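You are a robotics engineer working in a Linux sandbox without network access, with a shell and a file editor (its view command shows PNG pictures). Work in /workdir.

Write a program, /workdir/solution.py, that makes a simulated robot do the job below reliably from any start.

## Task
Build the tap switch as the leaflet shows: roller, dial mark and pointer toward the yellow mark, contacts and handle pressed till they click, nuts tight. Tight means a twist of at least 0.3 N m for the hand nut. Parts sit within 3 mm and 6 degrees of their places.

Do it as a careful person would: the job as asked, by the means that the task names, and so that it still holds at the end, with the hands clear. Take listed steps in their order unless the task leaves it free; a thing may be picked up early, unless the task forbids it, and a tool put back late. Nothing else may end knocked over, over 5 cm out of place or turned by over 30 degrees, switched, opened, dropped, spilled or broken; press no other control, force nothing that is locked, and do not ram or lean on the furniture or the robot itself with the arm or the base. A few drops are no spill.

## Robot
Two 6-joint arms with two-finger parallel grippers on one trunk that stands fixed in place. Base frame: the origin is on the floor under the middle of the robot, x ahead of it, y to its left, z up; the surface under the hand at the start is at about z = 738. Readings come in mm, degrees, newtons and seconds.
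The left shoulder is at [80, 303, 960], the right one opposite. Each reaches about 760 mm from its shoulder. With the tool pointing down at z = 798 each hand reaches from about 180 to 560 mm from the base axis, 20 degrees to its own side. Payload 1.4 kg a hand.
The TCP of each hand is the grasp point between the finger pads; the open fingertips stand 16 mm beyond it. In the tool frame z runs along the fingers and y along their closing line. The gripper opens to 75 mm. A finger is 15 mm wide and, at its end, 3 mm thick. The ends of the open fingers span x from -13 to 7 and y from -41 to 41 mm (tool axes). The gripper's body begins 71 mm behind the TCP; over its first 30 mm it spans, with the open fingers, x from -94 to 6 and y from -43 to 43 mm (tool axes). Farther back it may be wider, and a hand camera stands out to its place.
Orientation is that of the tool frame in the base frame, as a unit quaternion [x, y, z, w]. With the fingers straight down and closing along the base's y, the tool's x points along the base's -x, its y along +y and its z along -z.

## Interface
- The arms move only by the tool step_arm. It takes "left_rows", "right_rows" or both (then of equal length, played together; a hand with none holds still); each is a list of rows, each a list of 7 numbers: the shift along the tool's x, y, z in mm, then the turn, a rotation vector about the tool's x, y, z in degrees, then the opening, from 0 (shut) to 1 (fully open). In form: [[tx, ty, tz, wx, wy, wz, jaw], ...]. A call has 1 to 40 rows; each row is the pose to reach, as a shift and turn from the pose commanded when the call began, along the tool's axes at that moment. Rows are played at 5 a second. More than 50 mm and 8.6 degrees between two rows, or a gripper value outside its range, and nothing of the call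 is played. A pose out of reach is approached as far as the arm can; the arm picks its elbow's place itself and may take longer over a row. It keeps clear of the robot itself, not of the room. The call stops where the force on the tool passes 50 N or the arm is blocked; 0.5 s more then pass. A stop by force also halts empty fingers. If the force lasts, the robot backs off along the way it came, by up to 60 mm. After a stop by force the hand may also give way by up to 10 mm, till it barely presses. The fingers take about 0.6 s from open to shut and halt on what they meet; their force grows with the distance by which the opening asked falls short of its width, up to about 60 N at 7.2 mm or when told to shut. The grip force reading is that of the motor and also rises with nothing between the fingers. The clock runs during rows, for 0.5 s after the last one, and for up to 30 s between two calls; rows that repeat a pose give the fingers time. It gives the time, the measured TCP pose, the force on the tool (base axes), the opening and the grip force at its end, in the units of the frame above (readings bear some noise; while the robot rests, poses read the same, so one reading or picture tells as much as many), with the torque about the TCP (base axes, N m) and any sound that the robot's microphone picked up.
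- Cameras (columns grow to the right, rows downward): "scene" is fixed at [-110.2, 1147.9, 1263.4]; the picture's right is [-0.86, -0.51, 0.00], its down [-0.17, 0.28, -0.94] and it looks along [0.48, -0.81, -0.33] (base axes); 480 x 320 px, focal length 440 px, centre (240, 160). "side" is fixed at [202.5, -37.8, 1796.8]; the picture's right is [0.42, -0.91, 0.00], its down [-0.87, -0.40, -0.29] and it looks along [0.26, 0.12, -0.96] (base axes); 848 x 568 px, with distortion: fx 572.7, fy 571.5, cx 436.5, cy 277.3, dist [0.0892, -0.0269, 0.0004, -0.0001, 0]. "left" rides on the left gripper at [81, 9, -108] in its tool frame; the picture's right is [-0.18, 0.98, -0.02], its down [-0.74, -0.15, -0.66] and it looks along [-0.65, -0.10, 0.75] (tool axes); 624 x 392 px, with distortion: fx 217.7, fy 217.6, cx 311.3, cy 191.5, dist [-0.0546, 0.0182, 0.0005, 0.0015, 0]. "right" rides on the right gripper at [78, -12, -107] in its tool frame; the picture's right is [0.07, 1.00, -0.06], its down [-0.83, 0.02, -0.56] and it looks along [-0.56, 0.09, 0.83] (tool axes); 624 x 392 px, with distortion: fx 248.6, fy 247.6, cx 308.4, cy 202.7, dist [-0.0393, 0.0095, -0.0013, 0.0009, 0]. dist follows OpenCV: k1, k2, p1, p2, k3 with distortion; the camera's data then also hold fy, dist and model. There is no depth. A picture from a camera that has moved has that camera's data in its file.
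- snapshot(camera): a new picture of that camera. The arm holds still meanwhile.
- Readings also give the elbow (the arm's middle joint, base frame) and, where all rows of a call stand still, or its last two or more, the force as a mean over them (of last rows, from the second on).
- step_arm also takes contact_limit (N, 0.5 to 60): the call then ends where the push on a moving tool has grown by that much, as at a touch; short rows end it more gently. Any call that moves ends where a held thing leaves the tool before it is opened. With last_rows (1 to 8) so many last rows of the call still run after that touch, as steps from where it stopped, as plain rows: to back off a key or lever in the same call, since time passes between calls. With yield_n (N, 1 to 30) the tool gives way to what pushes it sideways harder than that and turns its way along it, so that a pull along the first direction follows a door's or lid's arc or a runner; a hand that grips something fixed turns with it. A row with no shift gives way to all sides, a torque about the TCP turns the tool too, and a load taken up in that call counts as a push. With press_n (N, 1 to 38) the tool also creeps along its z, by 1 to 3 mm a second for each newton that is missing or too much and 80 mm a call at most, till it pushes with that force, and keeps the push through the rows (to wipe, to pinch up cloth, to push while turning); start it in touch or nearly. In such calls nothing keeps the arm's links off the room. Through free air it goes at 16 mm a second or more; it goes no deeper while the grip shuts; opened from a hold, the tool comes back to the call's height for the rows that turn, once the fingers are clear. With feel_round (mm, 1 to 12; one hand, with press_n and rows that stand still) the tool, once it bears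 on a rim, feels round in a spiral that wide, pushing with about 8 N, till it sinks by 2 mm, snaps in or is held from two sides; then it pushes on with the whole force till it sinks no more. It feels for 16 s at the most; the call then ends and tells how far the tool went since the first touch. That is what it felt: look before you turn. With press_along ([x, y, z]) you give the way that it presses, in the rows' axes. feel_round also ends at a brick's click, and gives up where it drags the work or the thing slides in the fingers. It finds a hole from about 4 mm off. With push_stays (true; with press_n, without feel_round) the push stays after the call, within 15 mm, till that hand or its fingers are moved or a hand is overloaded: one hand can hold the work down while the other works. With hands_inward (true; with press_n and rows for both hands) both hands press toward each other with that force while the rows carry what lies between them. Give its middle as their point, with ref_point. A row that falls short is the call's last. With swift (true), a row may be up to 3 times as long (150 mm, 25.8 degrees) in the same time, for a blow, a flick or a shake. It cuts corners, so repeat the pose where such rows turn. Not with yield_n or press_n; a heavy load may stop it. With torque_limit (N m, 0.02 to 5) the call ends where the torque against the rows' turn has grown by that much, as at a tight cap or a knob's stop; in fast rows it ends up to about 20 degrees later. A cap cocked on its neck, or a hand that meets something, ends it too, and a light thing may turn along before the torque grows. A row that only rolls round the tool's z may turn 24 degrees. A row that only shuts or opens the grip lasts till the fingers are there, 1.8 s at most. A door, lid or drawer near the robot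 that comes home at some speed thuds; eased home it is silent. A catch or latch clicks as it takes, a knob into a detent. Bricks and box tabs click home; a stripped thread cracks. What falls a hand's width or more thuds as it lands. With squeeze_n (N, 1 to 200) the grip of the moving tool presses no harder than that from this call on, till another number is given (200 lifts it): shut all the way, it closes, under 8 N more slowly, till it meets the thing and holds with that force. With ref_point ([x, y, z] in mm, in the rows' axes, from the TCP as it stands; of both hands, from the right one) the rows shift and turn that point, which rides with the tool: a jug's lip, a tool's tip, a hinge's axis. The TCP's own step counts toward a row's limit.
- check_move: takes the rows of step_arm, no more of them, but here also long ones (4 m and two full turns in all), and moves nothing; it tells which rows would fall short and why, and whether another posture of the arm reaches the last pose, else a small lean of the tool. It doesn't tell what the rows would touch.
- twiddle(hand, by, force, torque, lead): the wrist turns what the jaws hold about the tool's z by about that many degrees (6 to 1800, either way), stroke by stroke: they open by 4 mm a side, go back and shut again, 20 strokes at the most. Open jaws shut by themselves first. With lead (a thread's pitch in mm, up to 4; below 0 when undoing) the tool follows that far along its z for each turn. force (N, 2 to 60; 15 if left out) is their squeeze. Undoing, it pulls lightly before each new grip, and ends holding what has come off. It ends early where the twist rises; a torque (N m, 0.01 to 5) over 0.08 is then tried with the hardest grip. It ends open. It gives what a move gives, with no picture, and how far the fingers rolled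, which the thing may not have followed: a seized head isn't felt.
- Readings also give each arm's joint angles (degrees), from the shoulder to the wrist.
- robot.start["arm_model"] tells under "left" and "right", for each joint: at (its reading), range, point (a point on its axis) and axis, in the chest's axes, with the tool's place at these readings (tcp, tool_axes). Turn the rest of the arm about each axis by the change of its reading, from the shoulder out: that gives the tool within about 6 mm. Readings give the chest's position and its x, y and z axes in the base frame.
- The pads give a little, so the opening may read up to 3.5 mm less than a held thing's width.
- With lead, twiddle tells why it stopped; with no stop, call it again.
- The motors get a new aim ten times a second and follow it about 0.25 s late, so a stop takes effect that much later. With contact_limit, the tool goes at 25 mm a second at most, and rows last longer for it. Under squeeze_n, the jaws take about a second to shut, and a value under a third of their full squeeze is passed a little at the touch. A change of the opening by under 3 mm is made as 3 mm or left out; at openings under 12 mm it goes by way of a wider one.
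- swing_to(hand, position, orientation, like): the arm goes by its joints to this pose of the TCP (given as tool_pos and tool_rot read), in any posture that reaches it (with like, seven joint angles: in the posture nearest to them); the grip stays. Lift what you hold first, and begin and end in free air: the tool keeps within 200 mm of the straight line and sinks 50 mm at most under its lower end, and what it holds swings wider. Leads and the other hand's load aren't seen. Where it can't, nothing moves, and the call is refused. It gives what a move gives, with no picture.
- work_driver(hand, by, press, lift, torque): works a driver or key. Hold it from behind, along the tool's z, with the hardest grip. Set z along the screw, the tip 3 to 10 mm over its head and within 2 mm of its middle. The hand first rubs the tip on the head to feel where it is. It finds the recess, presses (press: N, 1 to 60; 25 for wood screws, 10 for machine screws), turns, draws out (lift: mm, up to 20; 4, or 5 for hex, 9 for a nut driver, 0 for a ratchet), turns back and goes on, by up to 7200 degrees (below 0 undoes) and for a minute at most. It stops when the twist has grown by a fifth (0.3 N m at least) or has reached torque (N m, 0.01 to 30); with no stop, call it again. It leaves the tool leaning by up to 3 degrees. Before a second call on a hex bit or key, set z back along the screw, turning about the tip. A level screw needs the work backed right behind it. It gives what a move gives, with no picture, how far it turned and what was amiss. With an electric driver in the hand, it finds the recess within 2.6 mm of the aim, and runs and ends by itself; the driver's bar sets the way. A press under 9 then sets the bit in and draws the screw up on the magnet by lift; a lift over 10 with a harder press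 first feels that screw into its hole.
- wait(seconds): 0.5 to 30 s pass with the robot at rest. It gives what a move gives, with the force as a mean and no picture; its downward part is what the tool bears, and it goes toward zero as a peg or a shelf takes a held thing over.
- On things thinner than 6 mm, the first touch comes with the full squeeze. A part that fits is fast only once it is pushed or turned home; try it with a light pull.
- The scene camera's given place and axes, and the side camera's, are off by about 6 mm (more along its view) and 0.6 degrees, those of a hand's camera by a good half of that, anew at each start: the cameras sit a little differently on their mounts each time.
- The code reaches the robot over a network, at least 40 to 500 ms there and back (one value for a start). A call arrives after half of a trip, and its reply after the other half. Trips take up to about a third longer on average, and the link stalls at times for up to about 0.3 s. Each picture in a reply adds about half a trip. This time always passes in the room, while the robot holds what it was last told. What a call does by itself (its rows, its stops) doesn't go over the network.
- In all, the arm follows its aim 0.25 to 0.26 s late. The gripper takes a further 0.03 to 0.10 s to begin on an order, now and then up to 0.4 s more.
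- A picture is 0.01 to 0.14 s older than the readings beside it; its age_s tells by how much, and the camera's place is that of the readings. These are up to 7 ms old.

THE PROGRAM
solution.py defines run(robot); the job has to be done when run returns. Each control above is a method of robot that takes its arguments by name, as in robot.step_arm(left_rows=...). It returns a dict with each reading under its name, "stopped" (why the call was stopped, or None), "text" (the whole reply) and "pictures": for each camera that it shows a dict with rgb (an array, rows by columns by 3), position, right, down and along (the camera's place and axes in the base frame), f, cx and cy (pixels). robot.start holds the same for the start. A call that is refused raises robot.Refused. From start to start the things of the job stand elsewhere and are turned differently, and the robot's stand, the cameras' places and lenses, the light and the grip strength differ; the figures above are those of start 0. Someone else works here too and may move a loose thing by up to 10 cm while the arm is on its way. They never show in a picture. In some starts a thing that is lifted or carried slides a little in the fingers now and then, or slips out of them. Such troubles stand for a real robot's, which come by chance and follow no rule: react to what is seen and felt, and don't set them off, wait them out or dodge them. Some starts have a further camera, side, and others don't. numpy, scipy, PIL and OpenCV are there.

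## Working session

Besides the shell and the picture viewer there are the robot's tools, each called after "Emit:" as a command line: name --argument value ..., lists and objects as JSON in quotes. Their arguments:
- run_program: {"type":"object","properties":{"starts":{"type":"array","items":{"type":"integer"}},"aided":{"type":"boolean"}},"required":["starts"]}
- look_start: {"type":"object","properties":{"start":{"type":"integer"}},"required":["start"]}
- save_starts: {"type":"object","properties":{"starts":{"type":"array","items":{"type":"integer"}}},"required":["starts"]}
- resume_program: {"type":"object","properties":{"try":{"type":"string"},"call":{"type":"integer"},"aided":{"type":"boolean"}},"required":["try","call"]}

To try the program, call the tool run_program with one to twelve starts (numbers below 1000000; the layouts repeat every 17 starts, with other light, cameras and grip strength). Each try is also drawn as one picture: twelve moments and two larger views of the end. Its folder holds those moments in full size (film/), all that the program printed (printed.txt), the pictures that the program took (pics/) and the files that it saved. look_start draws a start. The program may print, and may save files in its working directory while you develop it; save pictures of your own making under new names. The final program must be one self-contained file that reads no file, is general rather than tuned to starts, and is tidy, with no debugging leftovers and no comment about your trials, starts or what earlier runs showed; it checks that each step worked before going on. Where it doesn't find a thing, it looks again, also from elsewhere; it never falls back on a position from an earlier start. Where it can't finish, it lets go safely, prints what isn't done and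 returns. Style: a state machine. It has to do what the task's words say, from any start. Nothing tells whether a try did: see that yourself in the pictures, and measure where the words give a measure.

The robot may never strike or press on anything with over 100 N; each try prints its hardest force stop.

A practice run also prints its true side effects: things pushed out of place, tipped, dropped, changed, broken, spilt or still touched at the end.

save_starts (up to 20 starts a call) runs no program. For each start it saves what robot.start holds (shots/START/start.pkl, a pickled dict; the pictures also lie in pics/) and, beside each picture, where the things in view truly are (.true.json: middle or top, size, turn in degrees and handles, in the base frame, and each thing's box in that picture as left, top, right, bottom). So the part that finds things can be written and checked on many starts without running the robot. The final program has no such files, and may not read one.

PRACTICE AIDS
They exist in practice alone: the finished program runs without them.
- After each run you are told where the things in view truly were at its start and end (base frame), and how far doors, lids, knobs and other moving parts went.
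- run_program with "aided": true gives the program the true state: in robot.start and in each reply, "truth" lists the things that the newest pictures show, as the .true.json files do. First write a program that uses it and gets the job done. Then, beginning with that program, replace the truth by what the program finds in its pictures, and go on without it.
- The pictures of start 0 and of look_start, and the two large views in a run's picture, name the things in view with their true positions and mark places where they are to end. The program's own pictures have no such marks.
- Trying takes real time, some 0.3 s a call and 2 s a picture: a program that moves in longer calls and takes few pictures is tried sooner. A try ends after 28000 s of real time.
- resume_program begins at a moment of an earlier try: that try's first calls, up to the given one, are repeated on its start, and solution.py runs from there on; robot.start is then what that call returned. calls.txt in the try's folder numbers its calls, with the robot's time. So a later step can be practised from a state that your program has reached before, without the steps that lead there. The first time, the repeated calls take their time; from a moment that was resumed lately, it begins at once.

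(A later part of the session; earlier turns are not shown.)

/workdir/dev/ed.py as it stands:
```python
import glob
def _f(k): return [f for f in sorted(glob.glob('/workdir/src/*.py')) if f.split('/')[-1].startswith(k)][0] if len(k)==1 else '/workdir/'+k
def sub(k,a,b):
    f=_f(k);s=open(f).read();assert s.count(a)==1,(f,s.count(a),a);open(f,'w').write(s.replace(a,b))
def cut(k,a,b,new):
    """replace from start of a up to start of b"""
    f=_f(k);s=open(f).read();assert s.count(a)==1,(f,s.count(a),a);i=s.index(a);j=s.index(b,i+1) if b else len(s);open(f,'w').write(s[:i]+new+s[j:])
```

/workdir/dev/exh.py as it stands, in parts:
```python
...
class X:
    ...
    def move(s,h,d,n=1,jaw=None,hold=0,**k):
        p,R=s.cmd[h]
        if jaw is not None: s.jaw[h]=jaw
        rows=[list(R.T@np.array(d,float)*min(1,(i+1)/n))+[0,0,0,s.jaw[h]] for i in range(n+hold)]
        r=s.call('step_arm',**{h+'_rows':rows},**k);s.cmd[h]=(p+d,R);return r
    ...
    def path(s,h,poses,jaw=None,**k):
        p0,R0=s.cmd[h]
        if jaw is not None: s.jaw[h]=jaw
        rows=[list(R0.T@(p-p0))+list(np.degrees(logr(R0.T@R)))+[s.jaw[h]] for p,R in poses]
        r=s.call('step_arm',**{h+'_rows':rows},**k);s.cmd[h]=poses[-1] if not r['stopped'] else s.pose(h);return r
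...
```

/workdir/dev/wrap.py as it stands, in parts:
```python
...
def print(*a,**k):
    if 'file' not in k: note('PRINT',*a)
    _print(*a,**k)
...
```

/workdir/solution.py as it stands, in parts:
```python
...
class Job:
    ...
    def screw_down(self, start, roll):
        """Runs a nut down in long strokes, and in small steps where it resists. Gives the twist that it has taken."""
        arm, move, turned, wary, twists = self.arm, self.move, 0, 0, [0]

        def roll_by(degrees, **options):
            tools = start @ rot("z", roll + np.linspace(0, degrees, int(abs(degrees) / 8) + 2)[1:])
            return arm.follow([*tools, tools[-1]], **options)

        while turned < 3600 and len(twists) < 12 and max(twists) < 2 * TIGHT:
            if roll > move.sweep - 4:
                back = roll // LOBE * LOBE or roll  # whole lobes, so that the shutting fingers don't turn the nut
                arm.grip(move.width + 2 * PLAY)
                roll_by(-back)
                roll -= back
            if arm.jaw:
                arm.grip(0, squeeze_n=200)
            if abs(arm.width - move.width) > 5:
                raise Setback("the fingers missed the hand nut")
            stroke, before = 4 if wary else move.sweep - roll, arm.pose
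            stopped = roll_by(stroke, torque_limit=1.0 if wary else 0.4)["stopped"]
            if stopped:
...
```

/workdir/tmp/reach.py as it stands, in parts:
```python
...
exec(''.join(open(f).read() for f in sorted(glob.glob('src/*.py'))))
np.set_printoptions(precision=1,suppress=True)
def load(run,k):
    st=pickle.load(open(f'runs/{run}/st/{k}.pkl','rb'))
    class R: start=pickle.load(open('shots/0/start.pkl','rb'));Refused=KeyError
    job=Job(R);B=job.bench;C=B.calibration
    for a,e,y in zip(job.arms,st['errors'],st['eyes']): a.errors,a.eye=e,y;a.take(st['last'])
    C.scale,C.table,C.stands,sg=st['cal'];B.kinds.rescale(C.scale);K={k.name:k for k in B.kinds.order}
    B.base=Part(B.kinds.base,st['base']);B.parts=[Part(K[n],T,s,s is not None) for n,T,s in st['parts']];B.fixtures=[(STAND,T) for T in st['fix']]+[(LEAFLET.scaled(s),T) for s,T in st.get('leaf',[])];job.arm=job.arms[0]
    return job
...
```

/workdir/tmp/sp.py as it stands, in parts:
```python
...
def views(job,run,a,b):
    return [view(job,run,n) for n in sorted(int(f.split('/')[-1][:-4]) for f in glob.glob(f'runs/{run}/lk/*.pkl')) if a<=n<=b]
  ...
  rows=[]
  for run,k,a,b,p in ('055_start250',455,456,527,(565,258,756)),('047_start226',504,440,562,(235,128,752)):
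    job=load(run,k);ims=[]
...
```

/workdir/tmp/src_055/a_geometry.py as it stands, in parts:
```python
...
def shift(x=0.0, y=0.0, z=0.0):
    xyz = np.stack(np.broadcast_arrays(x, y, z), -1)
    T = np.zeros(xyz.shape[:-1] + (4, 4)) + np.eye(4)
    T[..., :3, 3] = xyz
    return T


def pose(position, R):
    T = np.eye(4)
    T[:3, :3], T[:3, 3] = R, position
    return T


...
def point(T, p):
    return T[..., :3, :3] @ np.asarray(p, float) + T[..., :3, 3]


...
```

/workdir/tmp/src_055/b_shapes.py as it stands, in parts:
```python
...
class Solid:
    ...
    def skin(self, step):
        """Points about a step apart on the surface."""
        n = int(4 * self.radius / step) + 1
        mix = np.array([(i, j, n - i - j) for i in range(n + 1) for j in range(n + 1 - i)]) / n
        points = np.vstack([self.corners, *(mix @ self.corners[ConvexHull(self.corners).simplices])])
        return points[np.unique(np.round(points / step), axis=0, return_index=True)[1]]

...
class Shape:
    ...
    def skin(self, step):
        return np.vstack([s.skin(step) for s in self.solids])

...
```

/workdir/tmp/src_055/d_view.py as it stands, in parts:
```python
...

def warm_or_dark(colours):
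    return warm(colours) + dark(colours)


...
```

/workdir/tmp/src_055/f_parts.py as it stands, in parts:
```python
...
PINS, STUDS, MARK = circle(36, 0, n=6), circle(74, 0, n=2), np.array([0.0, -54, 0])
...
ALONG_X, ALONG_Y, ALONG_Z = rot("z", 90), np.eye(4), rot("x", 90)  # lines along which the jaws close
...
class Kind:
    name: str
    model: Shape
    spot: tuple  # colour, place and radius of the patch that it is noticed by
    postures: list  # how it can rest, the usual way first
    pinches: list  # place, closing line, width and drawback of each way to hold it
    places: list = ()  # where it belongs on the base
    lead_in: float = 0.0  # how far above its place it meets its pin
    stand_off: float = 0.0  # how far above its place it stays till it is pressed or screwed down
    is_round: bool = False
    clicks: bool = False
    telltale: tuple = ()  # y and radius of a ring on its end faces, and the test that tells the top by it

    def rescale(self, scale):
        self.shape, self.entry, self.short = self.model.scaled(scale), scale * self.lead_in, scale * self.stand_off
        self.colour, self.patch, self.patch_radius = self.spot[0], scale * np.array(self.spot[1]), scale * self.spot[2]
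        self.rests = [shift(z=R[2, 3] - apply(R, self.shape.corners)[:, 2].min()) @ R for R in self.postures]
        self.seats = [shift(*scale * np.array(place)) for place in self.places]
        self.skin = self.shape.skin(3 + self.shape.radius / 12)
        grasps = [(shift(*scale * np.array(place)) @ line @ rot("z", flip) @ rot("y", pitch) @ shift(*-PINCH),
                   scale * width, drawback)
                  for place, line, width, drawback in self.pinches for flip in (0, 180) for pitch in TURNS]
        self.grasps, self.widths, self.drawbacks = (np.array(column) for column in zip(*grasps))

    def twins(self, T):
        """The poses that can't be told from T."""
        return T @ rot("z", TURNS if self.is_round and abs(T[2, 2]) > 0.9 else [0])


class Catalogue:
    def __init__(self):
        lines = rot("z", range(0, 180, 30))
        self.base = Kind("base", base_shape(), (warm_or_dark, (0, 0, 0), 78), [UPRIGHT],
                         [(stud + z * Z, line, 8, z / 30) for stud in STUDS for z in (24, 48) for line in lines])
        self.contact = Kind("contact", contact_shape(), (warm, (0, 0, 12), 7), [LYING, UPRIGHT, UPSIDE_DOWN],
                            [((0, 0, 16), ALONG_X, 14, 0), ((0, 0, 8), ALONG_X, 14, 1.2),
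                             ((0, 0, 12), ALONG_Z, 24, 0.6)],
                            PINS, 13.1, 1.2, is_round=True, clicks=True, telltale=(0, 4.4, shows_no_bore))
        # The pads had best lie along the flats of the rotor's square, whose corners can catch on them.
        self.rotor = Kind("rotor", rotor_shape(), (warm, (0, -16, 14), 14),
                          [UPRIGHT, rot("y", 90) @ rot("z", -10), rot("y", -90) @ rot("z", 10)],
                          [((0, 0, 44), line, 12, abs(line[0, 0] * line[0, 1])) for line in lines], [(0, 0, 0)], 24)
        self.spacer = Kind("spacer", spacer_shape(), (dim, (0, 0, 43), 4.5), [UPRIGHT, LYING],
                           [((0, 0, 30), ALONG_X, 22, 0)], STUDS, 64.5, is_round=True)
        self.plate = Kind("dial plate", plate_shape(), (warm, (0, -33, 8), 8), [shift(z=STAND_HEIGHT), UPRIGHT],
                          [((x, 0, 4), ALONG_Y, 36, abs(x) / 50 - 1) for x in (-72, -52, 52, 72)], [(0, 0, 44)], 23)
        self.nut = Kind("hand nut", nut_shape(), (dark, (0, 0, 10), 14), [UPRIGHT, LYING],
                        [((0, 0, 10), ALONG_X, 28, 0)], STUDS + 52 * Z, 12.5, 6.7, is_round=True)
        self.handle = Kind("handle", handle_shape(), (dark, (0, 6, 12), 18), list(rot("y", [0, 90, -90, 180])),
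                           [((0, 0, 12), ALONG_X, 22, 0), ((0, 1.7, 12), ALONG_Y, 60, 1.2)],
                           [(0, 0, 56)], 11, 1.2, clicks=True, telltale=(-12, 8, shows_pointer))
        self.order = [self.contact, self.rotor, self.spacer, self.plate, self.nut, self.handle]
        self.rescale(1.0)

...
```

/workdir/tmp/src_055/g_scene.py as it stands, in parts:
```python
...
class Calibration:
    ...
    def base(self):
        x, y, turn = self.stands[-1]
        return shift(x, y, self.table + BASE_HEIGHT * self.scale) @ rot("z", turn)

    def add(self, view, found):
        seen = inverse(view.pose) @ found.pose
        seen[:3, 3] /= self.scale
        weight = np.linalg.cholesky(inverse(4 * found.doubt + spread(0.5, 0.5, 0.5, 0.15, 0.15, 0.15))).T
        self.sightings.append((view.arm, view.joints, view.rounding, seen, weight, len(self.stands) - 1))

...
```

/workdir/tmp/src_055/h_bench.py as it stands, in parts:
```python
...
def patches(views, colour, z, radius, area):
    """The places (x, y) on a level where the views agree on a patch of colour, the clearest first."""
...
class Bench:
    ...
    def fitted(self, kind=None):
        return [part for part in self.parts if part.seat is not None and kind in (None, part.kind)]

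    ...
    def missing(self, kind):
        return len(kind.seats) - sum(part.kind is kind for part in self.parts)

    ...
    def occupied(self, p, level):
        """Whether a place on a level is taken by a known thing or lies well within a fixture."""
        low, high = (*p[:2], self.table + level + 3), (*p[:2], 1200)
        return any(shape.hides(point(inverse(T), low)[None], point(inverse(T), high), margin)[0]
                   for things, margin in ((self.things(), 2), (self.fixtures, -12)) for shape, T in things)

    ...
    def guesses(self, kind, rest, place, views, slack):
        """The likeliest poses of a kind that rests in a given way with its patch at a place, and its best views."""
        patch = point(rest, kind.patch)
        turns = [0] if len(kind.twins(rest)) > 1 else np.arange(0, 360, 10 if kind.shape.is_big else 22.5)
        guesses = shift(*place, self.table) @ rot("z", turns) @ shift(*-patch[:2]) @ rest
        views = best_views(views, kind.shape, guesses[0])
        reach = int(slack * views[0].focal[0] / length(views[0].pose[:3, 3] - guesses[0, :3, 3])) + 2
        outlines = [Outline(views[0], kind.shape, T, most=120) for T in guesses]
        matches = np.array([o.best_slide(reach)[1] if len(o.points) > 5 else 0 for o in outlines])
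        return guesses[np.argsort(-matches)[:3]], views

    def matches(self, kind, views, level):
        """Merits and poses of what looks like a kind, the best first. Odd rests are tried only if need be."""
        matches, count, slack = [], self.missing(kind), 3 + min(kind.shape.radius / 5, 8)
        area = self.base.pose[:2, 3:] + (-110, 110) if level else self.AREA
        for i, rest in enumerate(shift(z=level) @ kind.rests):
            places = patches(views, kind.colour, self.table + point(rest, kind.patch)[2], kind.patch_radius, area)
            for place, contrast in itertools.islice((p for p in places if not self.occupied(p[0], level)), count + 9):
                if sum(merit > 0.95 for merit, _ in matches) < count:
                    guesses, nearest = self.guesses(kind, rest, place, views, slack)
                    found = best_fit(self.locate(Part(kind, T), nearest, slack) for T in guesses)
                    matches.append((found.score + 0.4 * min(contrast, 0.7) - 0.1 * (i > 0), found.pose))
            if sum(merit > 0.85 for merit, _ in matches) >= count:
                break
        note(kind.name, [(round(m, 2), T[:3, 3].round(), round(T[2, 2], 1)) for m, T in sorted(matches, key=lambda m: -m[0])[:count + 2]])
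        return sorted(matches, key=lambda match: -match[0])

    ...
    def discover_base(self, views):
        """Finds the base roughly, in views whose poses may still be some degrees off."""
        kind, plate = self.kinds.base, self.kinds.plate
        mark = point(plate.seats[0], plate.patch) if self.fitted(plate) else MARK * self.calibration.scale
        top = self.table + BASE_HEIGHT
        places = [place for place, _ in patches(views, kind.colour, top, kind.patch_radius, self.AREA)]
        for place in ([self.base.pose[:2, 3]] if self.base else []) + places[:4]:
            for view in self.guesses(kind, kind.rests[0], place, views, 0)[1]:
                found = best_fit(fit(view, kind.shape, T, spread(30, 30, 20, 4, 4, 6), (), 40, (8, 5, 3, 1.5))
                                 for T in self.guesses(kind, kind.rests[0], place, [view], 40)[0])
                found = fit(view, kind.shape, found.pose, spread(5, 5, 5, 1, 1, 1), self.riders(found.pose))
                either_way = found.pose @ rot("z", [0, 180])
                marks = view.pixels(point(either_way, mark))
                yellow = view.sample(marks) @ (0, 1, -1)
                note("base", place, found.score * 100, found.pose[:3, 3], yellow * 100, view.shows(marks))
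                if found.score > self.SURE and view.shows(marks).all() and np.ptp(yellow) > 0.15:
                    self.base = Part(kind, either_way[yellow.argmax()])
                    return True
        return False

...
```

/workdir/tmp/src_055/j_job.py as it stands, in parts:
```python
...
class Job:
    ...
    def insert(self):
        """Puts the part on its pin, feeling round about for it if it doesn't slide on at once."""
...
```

```bash
cd /workdir && python3 - <<'E'
import sys;sys.path.insert(0,'dev')
from ed import *
sub('d','''def warm_or_dark(colours):''','''def bright(colours):
    return np.clip(2 * (colours.min(-1) - 0.75), 0, 1)


def warm_or_dark(colours):''')
sub('f','''    telltale: tuple = ()  # y and radius of a ring on its end faces, and the test that tells the top by it
''','''    telltale: tuple = ()  # y and radius of a ring on its end faces, and the test that tells the top by it
    side_spot: tuple = ()  # takes the place of the spot if that is hidden while it lies on its side
''')
sub('f','''        self.colour, self.patch, self.patch_radius = self.spot[0], scale * np.array(self.spot[1]), scale * self.spot[2]
''','')
sub('f','''        self.skin = self.shape.skin(3 + self.shape.radius / 12)
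''','''        self.scale, self.skin = scale, self.shape.skin(3 + self.shape.radius / 12)
''')
sub('f','''    def twins(self, T):''','''    def patch(self, T):
        """Colour, place and radius of the patch that it is noticed by in a pose."""
        colour, place, radius = self.side_spot if self.side_spot and abs(T[2, 2]) < 0.5 else self.spot
        return colour, point(T, self.scale * np.array(place)), self.scale * radius

    def twins(self, T):''')
sub('f','''[((0, 0, 30), ALONG_X, 22, 0)], STUDS, 64.5, is_round=True)''','''[((0, 0, 30), ALONG_X, 22, 0)],
                           STUDS, 64.5, is_round=True, side_spot=(bright, (0, 0, 21.6), 14))''')
sub('h','patch = point(rest, kind.patch)\n','_, patch, _ = kind.patch(rest)\n')
sub('h','''            places = patches(views, kind.colour, self.table + point(rest, kind.patch)[2], kind.patch_radius, area)
''','''            colour, patch, radius = kind.patch(rest)
            places = patches(views, colour, self.table + patch[2], radius, area)
''')
cut('h','        mark = point(plate.seats[0], plate.patch)','        for place in ([self.base.pose','''        mark = plate.patch(plate.seats[0])[1] if self.fitted(plate) else MARK * kind.scale
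        colour, patch, radius = kind.patch(kind.rests[0])
        places = [place for place, _ in patches(views, colour, self.table + patch[2], radius, self.AREA)]
''')
E
cat > tmp/sp2.py <<'E'
import sys,time;sys.path.insert(0,'tmp')
from sp import *
reach.note=lambda *a,**k: print('   ',*a) if a[0]=='spacer' else 0
for run,k,sets in ('055_start250',455,[(457,459),(457,461),(463,487),(503,526),(542,565),(614,616)]),('047_start226',504,[(436,442),(444,467),(475,498),(506,529),(530,534),(530,536),(538,561)]):
    job=load(run,k);B=job.bench
    for a,b in sets:
        vs=views(job,run,a,b);K=B.kinds.spacer;c,p,r=K.patch(K.rests[1])
        print(run,a,b,[(*q.round(),round(float(s),2)) for q,s in patches(vs,c,B.table+p[2],r,B.AREA) if not B.occupied(q,0)][:3]);B.matches(K,vs,0)
E
sed -i 's/^np.set_printoptions(precision=1,suppress=True)$/np.set_printoptions(precision=1,suppress=True,legacy="1.25")/' tmp/reach.py; python3 tmp/sp2.py
```

```text
055_start250 457 459 [(548.0, 277.0, 0.32), (543.0, 169.0, 0.21), (359.0, 123.0, 0.21)]
    spacer [(0.79, array([531., 289., 756.]), -0.0), (0.5, array([693., 156., 745.]), 1.0), (0.46, array([720., 244., 745.]), 1.0)]
055_start250 457 461 [(546.0, 277.0, 0.29), (717.0, 264.0, 0.23), (442.0, 92.0, 0.17)]
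    spacer [(0.78, array([531., 289., 756.]), -0.0), (0.5, array([709., 228., 756.]), -0.0), (0.5, array([693., 156., 745.]), 1.0)]
055_start250 463 487 [(550.0, 277.0, 0.3), (715.0, 90.0, 0.23), (198.0, -420.0, 0.19)]
    spacer [(0.66, array([533., 287., 756.]), -0.0), (0.41, array([ 729., -122.,  756.]), 0.0), (0.41, array([713., 131., 756.]), -0.0)]
055_start250 503 526 [(550.0, 279.0, 0.3), (715.0, 90.0, 0.23), (713.0, 262.0, 0.19)]
    spacer [(0.67, array([565., 258., 756.]), -0.0), (0.47, array([710., 227., 756.]), 0.0), (0.47, array([ 729., -119.,  756.]), 0.0)]
055_start250 542 565 [(552.0, 277.0, 0.32), (715.0, 88.0, 0.23), (715.0, 262.0, 0.19)]
    spacer [(0.65, array([565., 257., 756.]), -0.0), (0.46, array([711., 226., 756.]), 0.0), (0.43, array([731., -74., 756.]), -0.0)]
055_start250 614 616 [(711.0, 68.0, 0.28), (546.0, 277.0, 0.27), (719.0, 262.0, 0.25)]
    spacer [(0.82, array([566., 258., 756.]), -0.0), (0.54, array([710., 227., 756.]), -0.0), (0.49, array([697.,  54., 756.]), 0.0)]
047_start226 436 442 [(224.0, 123.0, 0.59), (732.0, 26.0, 0.55), (717.0, 259.0, 0.31)]
    spacer [(0.82, array([194., 132., 752.]), -0.0), (0.55, array([732.,  47., 752.]), 0.0), (0.54, array([723., 230., 752.]), 0.0)]
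047_start226 444 467 [(218.0, 130.0, 0.52), (739.0, 44.0, 0.43), (750.0, -163.0, 0.42)]
    spacer [(0.83, array([234., 126., 752.]), 0.0), (0.54, array([728., 230., 752.]), -0.0), (0.49, array([ 771., -139.,  741.]), 1.0)]
047_start226 475 498 [(213.0, 130.0, 0.55), (737.0, 42.0, 0.44), (752.0, -165.0, 0.43)]
    spacer [(0.91, array([193., 133., 752.]), 0.0), (0.53, array([727.,  19., 752.]), 0.0), (0.52, array([ 754., -180.,  752.]), -0.0)]
047_start226 506 529 [(220.0, 130.0, 0.52), (737.0, 39.0, 0.44), (752.0, -165.0, 0.43)]
    spacer [(0.75, array([193., 134., 752.]), -0.0), (0.53, array([ 772., -139.,  741.]), 1.0), (0.53, array([724., 221., 752.]), 0.0)]
047_start226 530 534 [(204.0, 130.0, 0.62), (728.0, 105.0, 0.38), (732.0, 28.0, 0.34)]
    spacer [(1.02, array([233., 126., 752.]), 0.0), (0.57, array([395., 249., 741.]), 1.0), (0.4, array([227., 150., 741.]), 1.0)]
047_start226 530 536 [(204.0, 127.0, 0.61), (728.0, 105.0, 0.38), (732.0, 28.0, 0.34)]
    spacer [(0.98, array([191., 131., 752.]), -0.0), (0.35, array([ 331., -120.,  741.]), 1.0), (0.35, array([ 322., -133.,  741.]), 1.0)]
047_start226 538 561 [(213.0, 130.0, 0.62), (739.0, 44.0, 0.43), (752.0, -163.0, 0.43)]
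    spacer [(1.04, array([193., 133., 752.]), -0.0), (0.48, array([742., 241., 741.]), 1.0), (0.42, array([ 751., -122.,  741.]), 1.0)]
```

```bash
cd /workdir && cat > tmp/sp3.py <<'E'
import sys,time;sys.path.insert(0,'tmp')
from sp import *
seen=set()
for r in sorted(glob.glob('runs/0[345]*'))[::-1]:
    run=r.split('/')[1];n=int(run.split('t')[-1])
    ks=sorted(int(f.split('/')[-1][:-4]) for f in glob.glob(r+'/st/*.pkl'))
    if n in seen or not ks or not glob.glob(r+'/lk/*.png') or not 40<ks[0]<70: continue
    seen.add(n);job=load(run,ks[0]);B=job.bench;K=B.kinds.spacer
    if B.missing(K): continue
    K.seats=K.seats*2;K.seats.pop();vs=[v for v in views(job,run,0,ks[0]) if v.width>60];out=[]
    for s in vs[:12],vs[12:15],vs[16:19]:
        m=[(round(a,2),*T[:2,3].round().astype(int),round(abs(T[2,2]))) for a,T in B.matches(K,s,0) if not B.occupied(point(T,K.shape.middle),0)][:1];out+=m
    print(run,*out,flush=True)
    if len(seen)>=30: break
E
timeout 550 python3 tmp/sp3.py
```

```text
055_start254 (0.54, 752, -125, 0) (0.59, 755, -136, 1) (0.53, 752, -36, 0)
055_start252 (0.46, 741, 36, 0) (0.46, 599, -114, 1) (0.44, 712, -23, 0)
055_start251 (0.43, 703, 61, 0) (0.45, 689, 33, 0) (0.46, 721, 212, 0)
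055_start250 (0.39, 706, 69, 0) (0.52, 594, -134, 1) (0.44, 704, 63, 0)
055_start241 (0.42, 243, -404, 1) (0.46, 415, 54, 1) (0.52, 753, 366, 1)
055_start217 (0.52, 702, 59, 0) (0.59, 705, -63, 1) (0.5, 704, 79, 0)
054_start259 (0.46, 485, 348, 1) (0.42, 634, -70, 1) (0.45, 749, 42, 1)
054_start258 (0.49, 739, 392, 0) (0.45, 757, 158, 0) (0.57, 483, 379, 1)
054_start257 (0.56, 714, -174, 0) (0.71, 701, -199, 0) (0.49, 377, -50, 1)
054_start256 (0.35, 748, 47, 0) (0.45, 623, -188, 1) (0.43, 318, 166, 1)
054_start255 (0.45, 704, 278, 0) (0.45, 458, 279, 1) (0.52, 607, -106, 1)
054_start253 (0.45, 709, 206, 0) (0.54, 707, -175, 0) (0.53, 604, 230, 1)
052_start249 (0.48, 737, 87, 0) (0.52, 623, -394, 1) (0.54, 532, 31, 1)
052_start248 (0.77, 204, -386, 1) (0.44, 708, 55, 1) (0.5, 556, 167, 1)
052_start247 (0.48, 705, 40, 1) (0.49, 684, -96, 0) (0.47, 674, -279, 1)
052_start246 (0.51, 688, 382, 1) (0.47, 448, 284, 1) (0.47, 615, 336, 1)
052_start245 (0.46, 733, 27, 0) (0.51, 721, -68, 1) (0.49, 670, 161, 0)
052_start244 (0.54, 722, 29, 0) (0.52, 725, 31, 0) (0.51, 773, -312, 1)
049_start243 (0.47, 756, -137, 0) (0.58, 759, -159, 0) (0.48, 719, 254, 0)
049_start242 (0.47, 713, 404, 0) (0.47, 730, 188, 0) (0.42, 553, 69, 1)
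049_start240 (0.5, 718, -39, 0) (0.48, 691, -189, 1) (0.54, 711, -48, 0)
049_start239 (0.48, 757, -18, 0) (0.49, 746, 45, 0) (0.51, 738, 49, 0)
049_start238 (0.48, 702, 276, 0) (0.47, 706, 88, 0) (0.47, 337, -196, 1)
047_start226 (0.52, 747, 61, 0) (0.52, 729, 38, 0) (0.52, 745, 68, 0)
047_start224 (0.51, 742, 351, 0) (0.44, 765, 148, 0) (0.49, 755, 265, 0)
047_start223 (0.47, 715, -46, 0) (0.52, 704, -149, 1) (0.62, 389, 239, 1)
047_start220 (0.5, 767, 153, 0) (0.52, 497, -191, 1) (0.57, 515, -202, 1)
047_start219 (0.49, 714, 210, 1) (0.55, 703, -63, 1) (0.55, 710, 49, 0)
047_start218 (0.45, 721, -129, 0) (0.55, 282, 208, 1) (0.55, 606, -309, 1)
047_start216 (0.51, 711, 237, 0) (0.51, 596, -281, 1) (0.55, 723, -60, 0)
```

```bash
cd /workdir && python3 - <<'E'
import sys;sys.path.insert(0,'dev')
from ed import *
sub('j','''            if roll > move.sweep - 4:
                back =''','''            if roll > move.sweep - 4:
                if wary:  # the base may have yielded to the twist
                    start = shift(*0.7 * (arm.pose - start)[:2, 3]) @ start
                back =''')
E
./build.sh final && awk 'length>120{print FILENAME": "FNR}' solution.py; grep -n "note\|spy\|traceback\|pickle" solution.py; python3 -m pyflakes solution.py 2>&1 | head; cat src/a_geometry.py | head -40; cat src/i_plan.py
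```

```text
1989 solution.py
python3.13: No module named pyflakes
"""Builds the tap switch: six contacts, the rotor, two spacers, the dial plate, two hand nuts and the handle.

The hand cameras find the base and the parts by fitting the outlines of their shapes to the edges in the pictures.
The base is also the target on which the arms' errors, the parts' scale and the table's height are calibrated. It is
towed to where both hands reach it from above. Each part is then picked up, set down and gripped anew if it lies badly,
checked in the fingers and put on its pin. Contacts and handle count as fast once they click, nuts once they take
the twist. `Job` is the state machine that runs all this.
"""

import contextlib
import copy
import itertools
from dataclasses import dataclass
from enum import Enum, auto
from functools import lru_cache

import cv2
import numpy as np
from scipy.optimize import least_squares
from scipy.spatial import ConvexHull
from scipy.spatial.transform import Rotation

HANDS = ("left", "right")


# ---------------------------------------------------------------- poses (4 x 4, mm, degrees)

def rot(axis, degrees):
    """Turn about the x, y or z axis; an array of angles gives a stack of poses."""
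    a = np.radians(degrees)
    i, j = {"x": (1, 2), "y": (2, 0), "z": (0, 1)}[axis]
    T = np.zeros(np.shape(a) + (4, 4)) + np.eye(4)
    T[..., i, i] = T[..., j, j] = np.cos(a)
    T[..., j, i], T[..., i, j] = np.sin(a), -np.sin(a)
    return T


def shift(x=0.0, y=0.0, z=0.0):
    xyz = np.stack(np.broadcast_arrays(x, y, z), -1)
    T = np.zeros(xyz.shape[:-1] + (4, 4)) + np.eye(4)


# ---------------------------------------------------------------- planning

PLAY = 7.0  # room between an open finger and the part
LAST_RESORT = 100.0  # the cost of a move that is made only if there is no other
WORK_PLACE = np.array([325.0, 0.0])  # where both hands reach all over the base from straight above


@dataclass
class Move:
    """A hand takes hold of a part and brings it along a way of poses."""
    cost: float
    arm: Arm = None
    part: Part = None
    grasp: np.ndarray = None  # the tool's pose in the part's frame
    width: float = 0.0
    way: list = ()
    seat: np.ndarray = None  # the pose on the base where the way ends, if it does
    sweep: float = 0.0  # how far the hand can roll from its grasp
    hold: "Move" = None  # how the other hand meanwhile holds the base down

    @property
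    def tool(self):
        return self.way[0] @ self.grasp

    def follow(self, displacement):
        self.way[0] = displacement @ self.way[0]


@dataclass
class Nudge:
    """Shut fingers, led through the tool poses, pull a part over the table to about the outcome."""
    cost: float
    arm: Arm
    part: Part
    tools: np.ndarray
    outcome: np.ndarray

    @property
    def tool(self):
        return self.tools[0]

    def follow(self, displacement):
        self.tools = drawn_in(self.arm, displacement @ self.tools)


def cheapest(moves):
    return min(moves, key=lambda move: move.cost, default=Move(np.inf))


def first_possible(moves, otherwise=Move(np.inf)):
    return next((move for move in moves if move.cost < np.inf), otherwise)


def effort(arm, tools, openings, relief, step=8, margins=(3, 9)):
    """How awkward each pose of the tool is: infinite if it is out of reach or would touch something."""
    costs = np.full(tools.shape[:-2], np.inf)
    downward = tools[..., 2, 2] < -0.5
    tools, openings = tools[downward], np.broadcast_to(np.round(openings), downward.shape)[downward]
    leeway = np.minimum(arm.solve(tools)[1], arm.solve(shift(z=25) @ tools)[1] + 2)
    prices = np.where(leeway > 2, 1 / np.maximum(leeway, 2) + 0.5 * (1 + tools[:, 2, 2]), np.inf)
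    mishaps = sum((length(tools[:, :3, 3] - T[:3, 3]) < 15) & (abs(tools - T)[:, :3, :3].max((1, 2)) < 0.3)
                  for T in arm.mishaps)
    prices += np.where(mishaps < 3, 1.5 * mishaps, np.inf)
    for opening in np.unique(openings):
        chosen = np.flatnonzero((openings == opening) & np.isfinite(prices))
        for some in np.array_split(chosen, 1 + len(chosen) // 150):
            points = apply(tools[some], arm.cloud(opening, step))
            prices[some] += np.select([~relief.clear(points, margin) for margin in margins], [np.inf, 0.5])
    costs[downward] = prices
    return costs


def push_effort(arm, tools):
    """A hard push is commanded far beyond the tool's pose. It is awkward if that comes too near the trunk."""
    aims = chain(arm.mount, pushing(arm.mount, arm.solve(tools)[0], -PUSHES[-1] * Z))[-1]
    return np.maximum(TRUNK[:, 0].max() - apply(aims, arm.cloud(20, 30))[..., 0].min(-1), 0) / 50


def eased(tools, most):
    """Tool poses with the gripper's heel raised off the table; the held part leans by that angle, up to the most."""
    excess = np.clip(np.degrees(np.arcsin(np.clip(tools[..., 2, 0], -1, 1))) - 36, 0, most)
    return tools @ shift(*PINCH) @ rot("y", -excess) @ shift(*-PINCH)


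def drawn_in(arm, tools):
    """Once the arm may stretch fully, tool poses that are a little too far are drawn in till it reaches them."""
    tools, inward = tools.copy(), unit((arm.mount - tools)[..., :3, 3] * (1, 1, 0))
    for _ in range(15 * arm.may_stretch):
        tools[..., :3, 3] += 2 * inward * (arm.solve(tools)[1] < 2.5)[..., None]
    return tools


class Router:
    """Finds the cheapest chain of moves that fits a part of one kind, setting it down in between where need be.

    A hold is an arm with one of the kind's grasps. For each hold, `onward` is the cost of all that follows."""

    def __init__(self, bench, arms, kind, base_pose, reserved=()):
        self.bench, self.arms, self.kind, self.base_pose, self.reserved = bench, arms, kind, base_pose, reserved
        taken = [part.seat[:3, 3] for part in bench.fitted(kind)]
        seats = np.vstack([kind.twins(s) for s in kind.seats if all(length(s[:3, 3] - t) > 10 for t in taken)])
        relief = Relief(bench.table, []) if reserved else bench.relief()
        costs = self.holds(base_pose @ seats, relief) + np.tile(kind.drawbacks, len(arms))
        costs = np.maximum(costs, self.holds(shift(z=kind.entry) @ base_pose @ seats, relief))
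        costs[:, np.tile(kind.grasps[:, 2, 2] > -0.99, len(arms))] = np.inf  # parts are fitted from straight above
        for arm, own in zip(arms, np.hsplit(costs, len(arms))) if kind.clicks else ():
            own[own < np.inf] += push_effort(arm, (base_pose @ seats[:, None] @ kind.grasps)[own < np.inf])
        self.onward, self.seats = costs.min(0), list(seats[costs.argmin(0)])
        self.goals = base_pose @ seats[costs.argmin(0)]

    def holds(self, poses, relief, lean=0, **options):
        """The cost of each hold at each pose of a part."""
        tools = eased(poses[:, None] @ self.kind.grasps, lean)
        slant = 0.7 if self.kind.shape.is_big else 0.27  # the jaws close about level, but a big part may lie aslant
        tools[abs(tools[..., 2, 1]) > slant] = np.eye(4)
        return np.hstack([effort(arm, tools, self.kind.widths + 2 * PLAY, relief, **options) for arm in self.arms])

    def spots(self, relief):
        """The roomiest spot in each field of the table."""
        fields = np.mgrid[260:590:10, -450:450:10].reshape(2, 3, 11, 6, 15).transpose(1, 3, 2, 4, 0).reshape(18, -1, 2)
        room = np.minimum(relief.room(fields), 130) - 0.05 * length(fields - fields.mean(1, keepdims=True))
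        return fields[np.arange(18), room.argmax(1)][room.max(1) > 45]

    def add_stopovers(self):
        """Also considers setting the part down on the way. While room is reserved, it has to be set down."""
        heightened = [(shape, shift(z=12) @ T) for shape, T in self.bench.things()]  # there is room to keep well clear
        kind, relief = self.kind, self.bench.relief(extra=[*self.reserved, *heightened])
        stops, putting, taking = [], [], []
        rests = [UPRIGHT] if kind.shape.is_big else [rest for rest in kind.rests if rest[2, 2] > -0.5]
        for (x, y), rest in itertools.product(self.spots(relief), rests):
            poses = shift(x, y, self.bench.table) @ rot("z", TURNS) @ shift(*-point(rest, kind.shape.middle)[:2]) @ rest
            crowding = np.select([~relief.clear(apply(poses, kind.skin), margin) for margin in (24, 44)], [np.inf, 0.3])
            put, take = (self.holds(poses, relief, lean, step=20, margins=(12, 24)) for lean in (9, 0))
            take = take + np.tile(kind.drawbacks, len(self.arms))
            stops.append(poses)
            putting.append(put + crowding[:, None] + length((x, y) - WORK_PLACE) / 2000)
            taking.append(take if len(kind.twins(rest)) == 1 else np.broadcast_to(take.min(0), take.shape))
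        if stops:
            stops, putting, taking = np.vstack(stops), np.vstack(putting), np.vstack(taking)
            onward = self.onward
            for _ in range(4):
                detours = 1 + putting + (taking + onward).min(1, keepdims=True)
                onward = np.minimum(self.onward, detours.min(0))
            for hold in np.flatnonzero((onward < self.onward) | bool(self.reserved)):
                stop = detours[:, hold].argmin()
                self.onward[hold], self.goals[hold], self.seats[hold] = detours[stop, hold], stops[stop], None

    def first_move(self, part):
        kind, poses = self.kind, self.kind.twins(part.pose)
        costs = self.holds(poses, self.bench.relief([part])) + np.tile(kind.drawbacks, len(self.arms)) + self.onward
        costs += length(self.goals[:, :3, 3] - part.pose[:3, 3]) / 2000
        costs -= np.hstack([(poses[:, None] @ kind.grasps)[..., :3, 0] @ arm.pose[:3, 0] / 20 for arm in self.arms])
        twin, hold = np.unravel_index(costs.argmin(), costs.shape)
        arm, grasp = divmod(hold, len(kind.grasps))
        return Move(costs[twin, hold], self.arms[arm], part, kind.grasps[grasp], kind.widths[grasp],
                    [poses[twin], self.goals[hold]], self.seats[hold])

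    def remoteness(self, T):
        """How far the nearest grasp of a part is from the nearer shoulder."""
        pinches = point(T @ self.kind.grasps, PINCH)
        return min(length((pinches - arm.mount[:3, 3])[:, :2]).min() for arm in self.arms)

    def nudge(self, part):
        """A pull with shut fingers that leaves a part better placed: nearer, freer or, for the plate, turned."""
        kind, T, table, moves = self.kind, part.pose, self.bench.table, []
        is_plate, stretched = kind is self.bench.kinds.plate, self.arms[0].may_stretch
        relief = lane = self.bench.relief([part])
        pulls = [(kind.shape.middle, shift(*step) @ T) for r in (40, 75) for step in circle(r, 0, n=12)]
        if is_plate:
            lane = Relief(table, self.bench.things([part]))
            pulls = [(70 * end * X, T @ shift(-14 * end) @ rot("z", turn) @ shift(14 * end))
                     for end in (-1, 1) for turn in (-60, -40, 40, 60)]
        tilts, stances = np.r_[10:40:10, 41.5:60:3], DOWN @ rot("z", [-90, 0, 90])
        if stretched and self.remoteness(T) < 500:  # it is not too far, so the hand has to get at it in a tight spot
            tilts, stances = np.r_[-20:40:15], np.vstack(rot("x", [[-25], [0], [25]]) @ DOWN @ rot("z", TURNS[::2]))
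        turns = rot("y", -tilts[:, None]) @ stances @ shift(*-PINCH)
        for hook, after in pulls:
            on_table = after[0, 3] > min(T[0, 3], 280) and abs(after[1, 3]) < max(abs(T[1, 3]), 420)
            if not (on_table and lane.clear(apply(between(T, after, 4), kind.skin), 2).all()):
                continue
            start, pull = point(T, hook), point(after, hook) - point(T, hook)
            skin = apply(T, kind.skin) - start
            rim = -(skin @ unit(pull))[abs(np.cross(skin, unit(pull))[:, 2]) < 9].min()
            start[2] = max(start[2] + skin[:, 2].min(), table + 0.7 * min(np.ptp(skin[:, 2]), 24))
            afterward = (self.holds(kind.twins(after), relief) + self.onward).min()
            if stretched and self.remoteness(after) < max(self.remoteness(T) - 15, 560):  # a step on the way at least
                afterward = min(afterward, LAST_RESORT + self.remoteness(after) / 30)
            gaps = () if afterward == np.inf else (18, 10, 2, -6) if stretched or is_plate else [18]
            for arm, behind in itertools.product(self.arms, gaps):
                track = np.linspace(start - unit(pull) * (rim + behind), start + pull - unit(pull) * (rim + 4), 4)
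                wanted = (shift(*track.T) @ rot("z", heading(track - arm.mount[:3, 3])))[:, None, None] @ turns
                tools = drawn_in(arm, wanted)
                costs = effort(arm, tools, 0, relief, 12) + length((tools - wanted)[..., :3, 3]) / 3
                costs += np.maximum(-tools[..., :3, 0] @ unit(pull), 0)  # the fingers' slanted edge pushes outward
                roll = costs.min(1).max(0).argmin()
                cost = costs.min(1).max(0)[roll] + afterward - behind / 10 + length(track[-1] - arm.mount[:3, 3]) / 100
                moves.append(Nudge(cost, arm, part, tools[range(4), costs[:, :, roll].argmin(1), roll], after))
        return cheapest(moves)


def plan_press(bench, arms, part):
    """The best way to put shut fingers on top of a fitted part."""
    T, moves = bench.base.pose @ part.seat, []
    grasps = shift(z=part.kind.shape.corners[:, 2].max() + FINGERTIP) @ DOWN @ rot("z", TURNS)
    for arm in arms:
        costs = effort(arm, shift(z=Relief.HEADROOM) @ T @ grasps, 0, bench.relief([part]))
        costs += push_effort(arm, T @ grasps)
        moves.append(Move(costs.min(), arm, part, grasps[costs.argmin()], 0, [T]))
    return cheapest(moves)


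def plan_hold(bench, arm, nut):
    """The best way to hold the base down with shut fingers, clear of the other arm and the nut that it turns."""
    T = bench.base.pose
    spots = bench.calibration.scale * flat([(-72 * np.sign(nut.seat[0, 3]), y) for y in (-45, 45)], 0)
    leans = rot("z", TURNS[:, None, None]) @ rot("y", [[15], [25], [35]]) @ DOWN @ rot("z", TURNS[::3])
    grasps = (shift(*spots.T)[:, None, None, None] @ leans @ shift(z=-FINGERTIP)).reshape(-1, 4, 4)
    costs = effort(arm, shift(z=Relief.HEADROOM) @ T @ grasps, 0, bench.relief())
    grasps, costs, cloud = grasps[np.isfinite(costs)], costs[np.isfinite(costs)], arm.cloud(0, 30)
    hands = apply(inverse(arm.mount) @ T @ grasps, [*cloud[cloud[:, 2] < -50], (-44, 0, -200)])
    lane = apply(inverse(arm.mount), np.linspace((T @ nut.seat)[:3, 3], arm.partner.mount[:3, 3], 9))
    lane = np.vstack(apply(rot("z", -arm.side * np.array([0, 12, 24])), lane))  # also while the hand swings in
    room = np.min([length((share * hands - p)[..., :2]).min(1) for share in (0.6, 0.8, 1) for p in lane], 0)
    return cheapest(Move(cost + 200 / gap, arm, bench.base, grasp, 0, [T])
                    for cost, gap, grasp in zip(costs, room, grasps) if gap > 115)


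def plan_twist(bench, arms, nut):
    """The hand and the grasp with which a nut can be turned in long strokes."""
    T, width, moves = bench.base.pose @ nut.seat, nut.kind.widths[0], []
    grasps = shift(z=12) @ DOWN @ shift(*-PINCH) @ rot("z", np.arange(0, 720, 5))
    for rank, arm in enumerate(arms):
        hold = plan_hold(bench, arm.partner, nut) if nut.tries < 3 else Move(np.inf)
        costs = effort(arm, T @ grasps, width + 2 * PLAY, Relief(bench.table, []))
        for first, after in np.flatnonzero(np.diff(np.pad(costs < np.inf, 1))).reshape(-1, 2):
            sweep = 5 * (after - 1 - first)
            if sweep >= 20:
                cost = 100 / sweep + 0.1 * rank + min(hold.cost, 3) + np.floor(costs[first])
                moves.append(Move(cost, arm, nut, grasps[first], width, [T], sweep=sweep, hold=hold))
    return cheapest(moves)


def trailing(T, hook, track):
    """The poses of the base while a stud is led along a track: it swivels about a point near the other stud."""
    arm = -1.9 * hook * (1, 1, 0)
    tail, poses = point(T, hook + arm), []
    for p in track:
        tail = p + unit(tail - p) * length(arm)
        poses.append(shift(*p) @ rot("z", heading(tail - p) - heading(arm)) @ shift(*-hook))
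    return np.array(poses)


def plan_tow(bench, arms):
    """The best way to tow the base to the work place by a stud, and the parts that lie in it."""
    base, kind, plans = bench.base, bench.kinds.base, []
    half = kind.shape.corners.max(0)[:2]

    def in_the_way(points, way, margin):
        distances = length(np.maximum(abs(apply(inverse(way), points)[..., :2]) - half, 0)).min(1)
        margins = np.linspace(min(distances[0] - 2, margin), 2 * margin, len(way))
        return (distances < np.clip(margins, 1, 1.5 * margin)).any()

    for side, bow in itertools.product((-1, 1), (0, -60, 60, -120, 120)):
        chosen = (side * kind.grasps[:, 0, 3] > 0) & (kind.grasps[:, 2, 2] < -0.6) & (kind.grasps[:, 2, 0] < 0.1)
        grasps = kind.grasps[chosen]
        hook = point(grasps[0], PINCH)
        start = point(base.pose, hook)
        end, t = np.r_[WORK_PLACE, start[2]], np.linspace(0, 1, 23)[:, None]
        for _ in range(8):
            track = start + t * (end - start) + 2 * t * (1 - t) * bow * np.cross(Z, unit(end - start))
            way = trailing(base.pose, hook, track)
            miss = WORK_PLACE - way[-1, :2, 3]
            end[:2] += miss
        blocking = [part for part in bench.loose if in_the_way(apply(part.pose, part.kind.skin), way, 20)]
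        cost = (abs(bow) + length(end - start)) / 300 + length(miss)
        cost += sum(part.kind.shape.radius / 20 for part in blocking)
        if not any(in_the_way(apply(T, shape.solids[0].skin(20)), way, 14) for shape, T in bench.fixtures):
            rest = Shape([solid for solid in kind.shape.solids if length((solid.middle - hook)[:2]) > 5])
            reliefs = [Relief(bench.table, [(rest, T), *bench.riders(T)]) for T in way[::11]]
            pulls = unit(np.gradient(point(way, hook), axis=0))[::11]
            clutter = bench.relief([base, *blocking, *bench.fitted()])
            for arm in arms:  # a pull along the pads may draw the stud out from between them
                costs = [effort(arm, T @ grasps, 30, relief, 16) + ((T @ grasps)[:, :3, 0] @ pull) ** 2
                         for T, relief, pull in zip(way[::11], reliefs, pulls)]
                grazes = ~clutter.clear(apply(way[::2, None] @ grasps, arm.cloud(30, 20)), 14).all(0)
                costs = np.maximum.accumulate(costs) + kind.drawbacks[chosen] + 3 * grazes
                for stage, price in (2, 0), (1, 3):  # the grasp serves all the way, or else half of it
                    move = Move(cost + price + costs[stage].min(), arm, base, grasps[costs[stage].argmin()], 8)
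                    move.way = way if stage == 2 and length(end - start) < 200 else way[:12]
                    plans.append((move, way, blocking))
    return min(plans, key=lambda plan: plan[0].cost, default=(Move(np.inf), [], []))


def plan_part(bench, arms, parts, base_pose, reserved=()):
    """The best move that brings any of these parts, all of one kind, nearer to its seat."""
    router = Router(bench, arms, parts[0].kind, base_pose, reserved)
    move = cheapest(map(router.first_move, parts))
    if reserved or move.cost > 1.2:
        router.add_stopovers()
        move = cheapest(map(router.first_move, parts))
    return move if move.cost < np.inf else cheapest(map(router.nudge, parts))


def plan_next(bench, arms):
    """The base has to come to the work place, over a cleared way; then the parts follow in the leaflet's order."""
    if length(bench.base.pose[:2, 3] - WORK_PLACE) > 30 and not bench.fitted(bench.kinds.spacer):
        tow, way, blocking = plan_tow(bench, arms)
        if tow.cost < np.inf:
            reserved = [(bench.kinds.base.shape, T) for T in way[::2]]
            groups = ([part for part in blocking if part.kind is kind] for kind in bench.kinds.order)
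            return first_possible((plan_part(bench, arms, parts, way[-1], reserved) for parts in groups if parts), tow)
    return plan_part(bench, arms, bench.due, bench.base.pose)


def plan_freeing(bench, arms):
    """A move that takes away the nearest of the neighbours that hem in a part whose turn it is."""
    middles = np.array([point(part.pose, part.kind.shape.middle) for part in bench.due])
    reserved = [(Shape([turned([(130, 0), (130, 10)])]), shift(*middle)) for middle in middles]
    gaps = {part: length((apply(part.pose, part.kind.skin)[:, None] - middles)[..., :2]).min()
            for part in bench.loose if part not in bench.due}
    return first_possible(plan_part(bench, arms, [part], bench.base.pose, reserved)
                          for part in sorted(gaps, key=gaps.get) if gaps[part] < 130)
```

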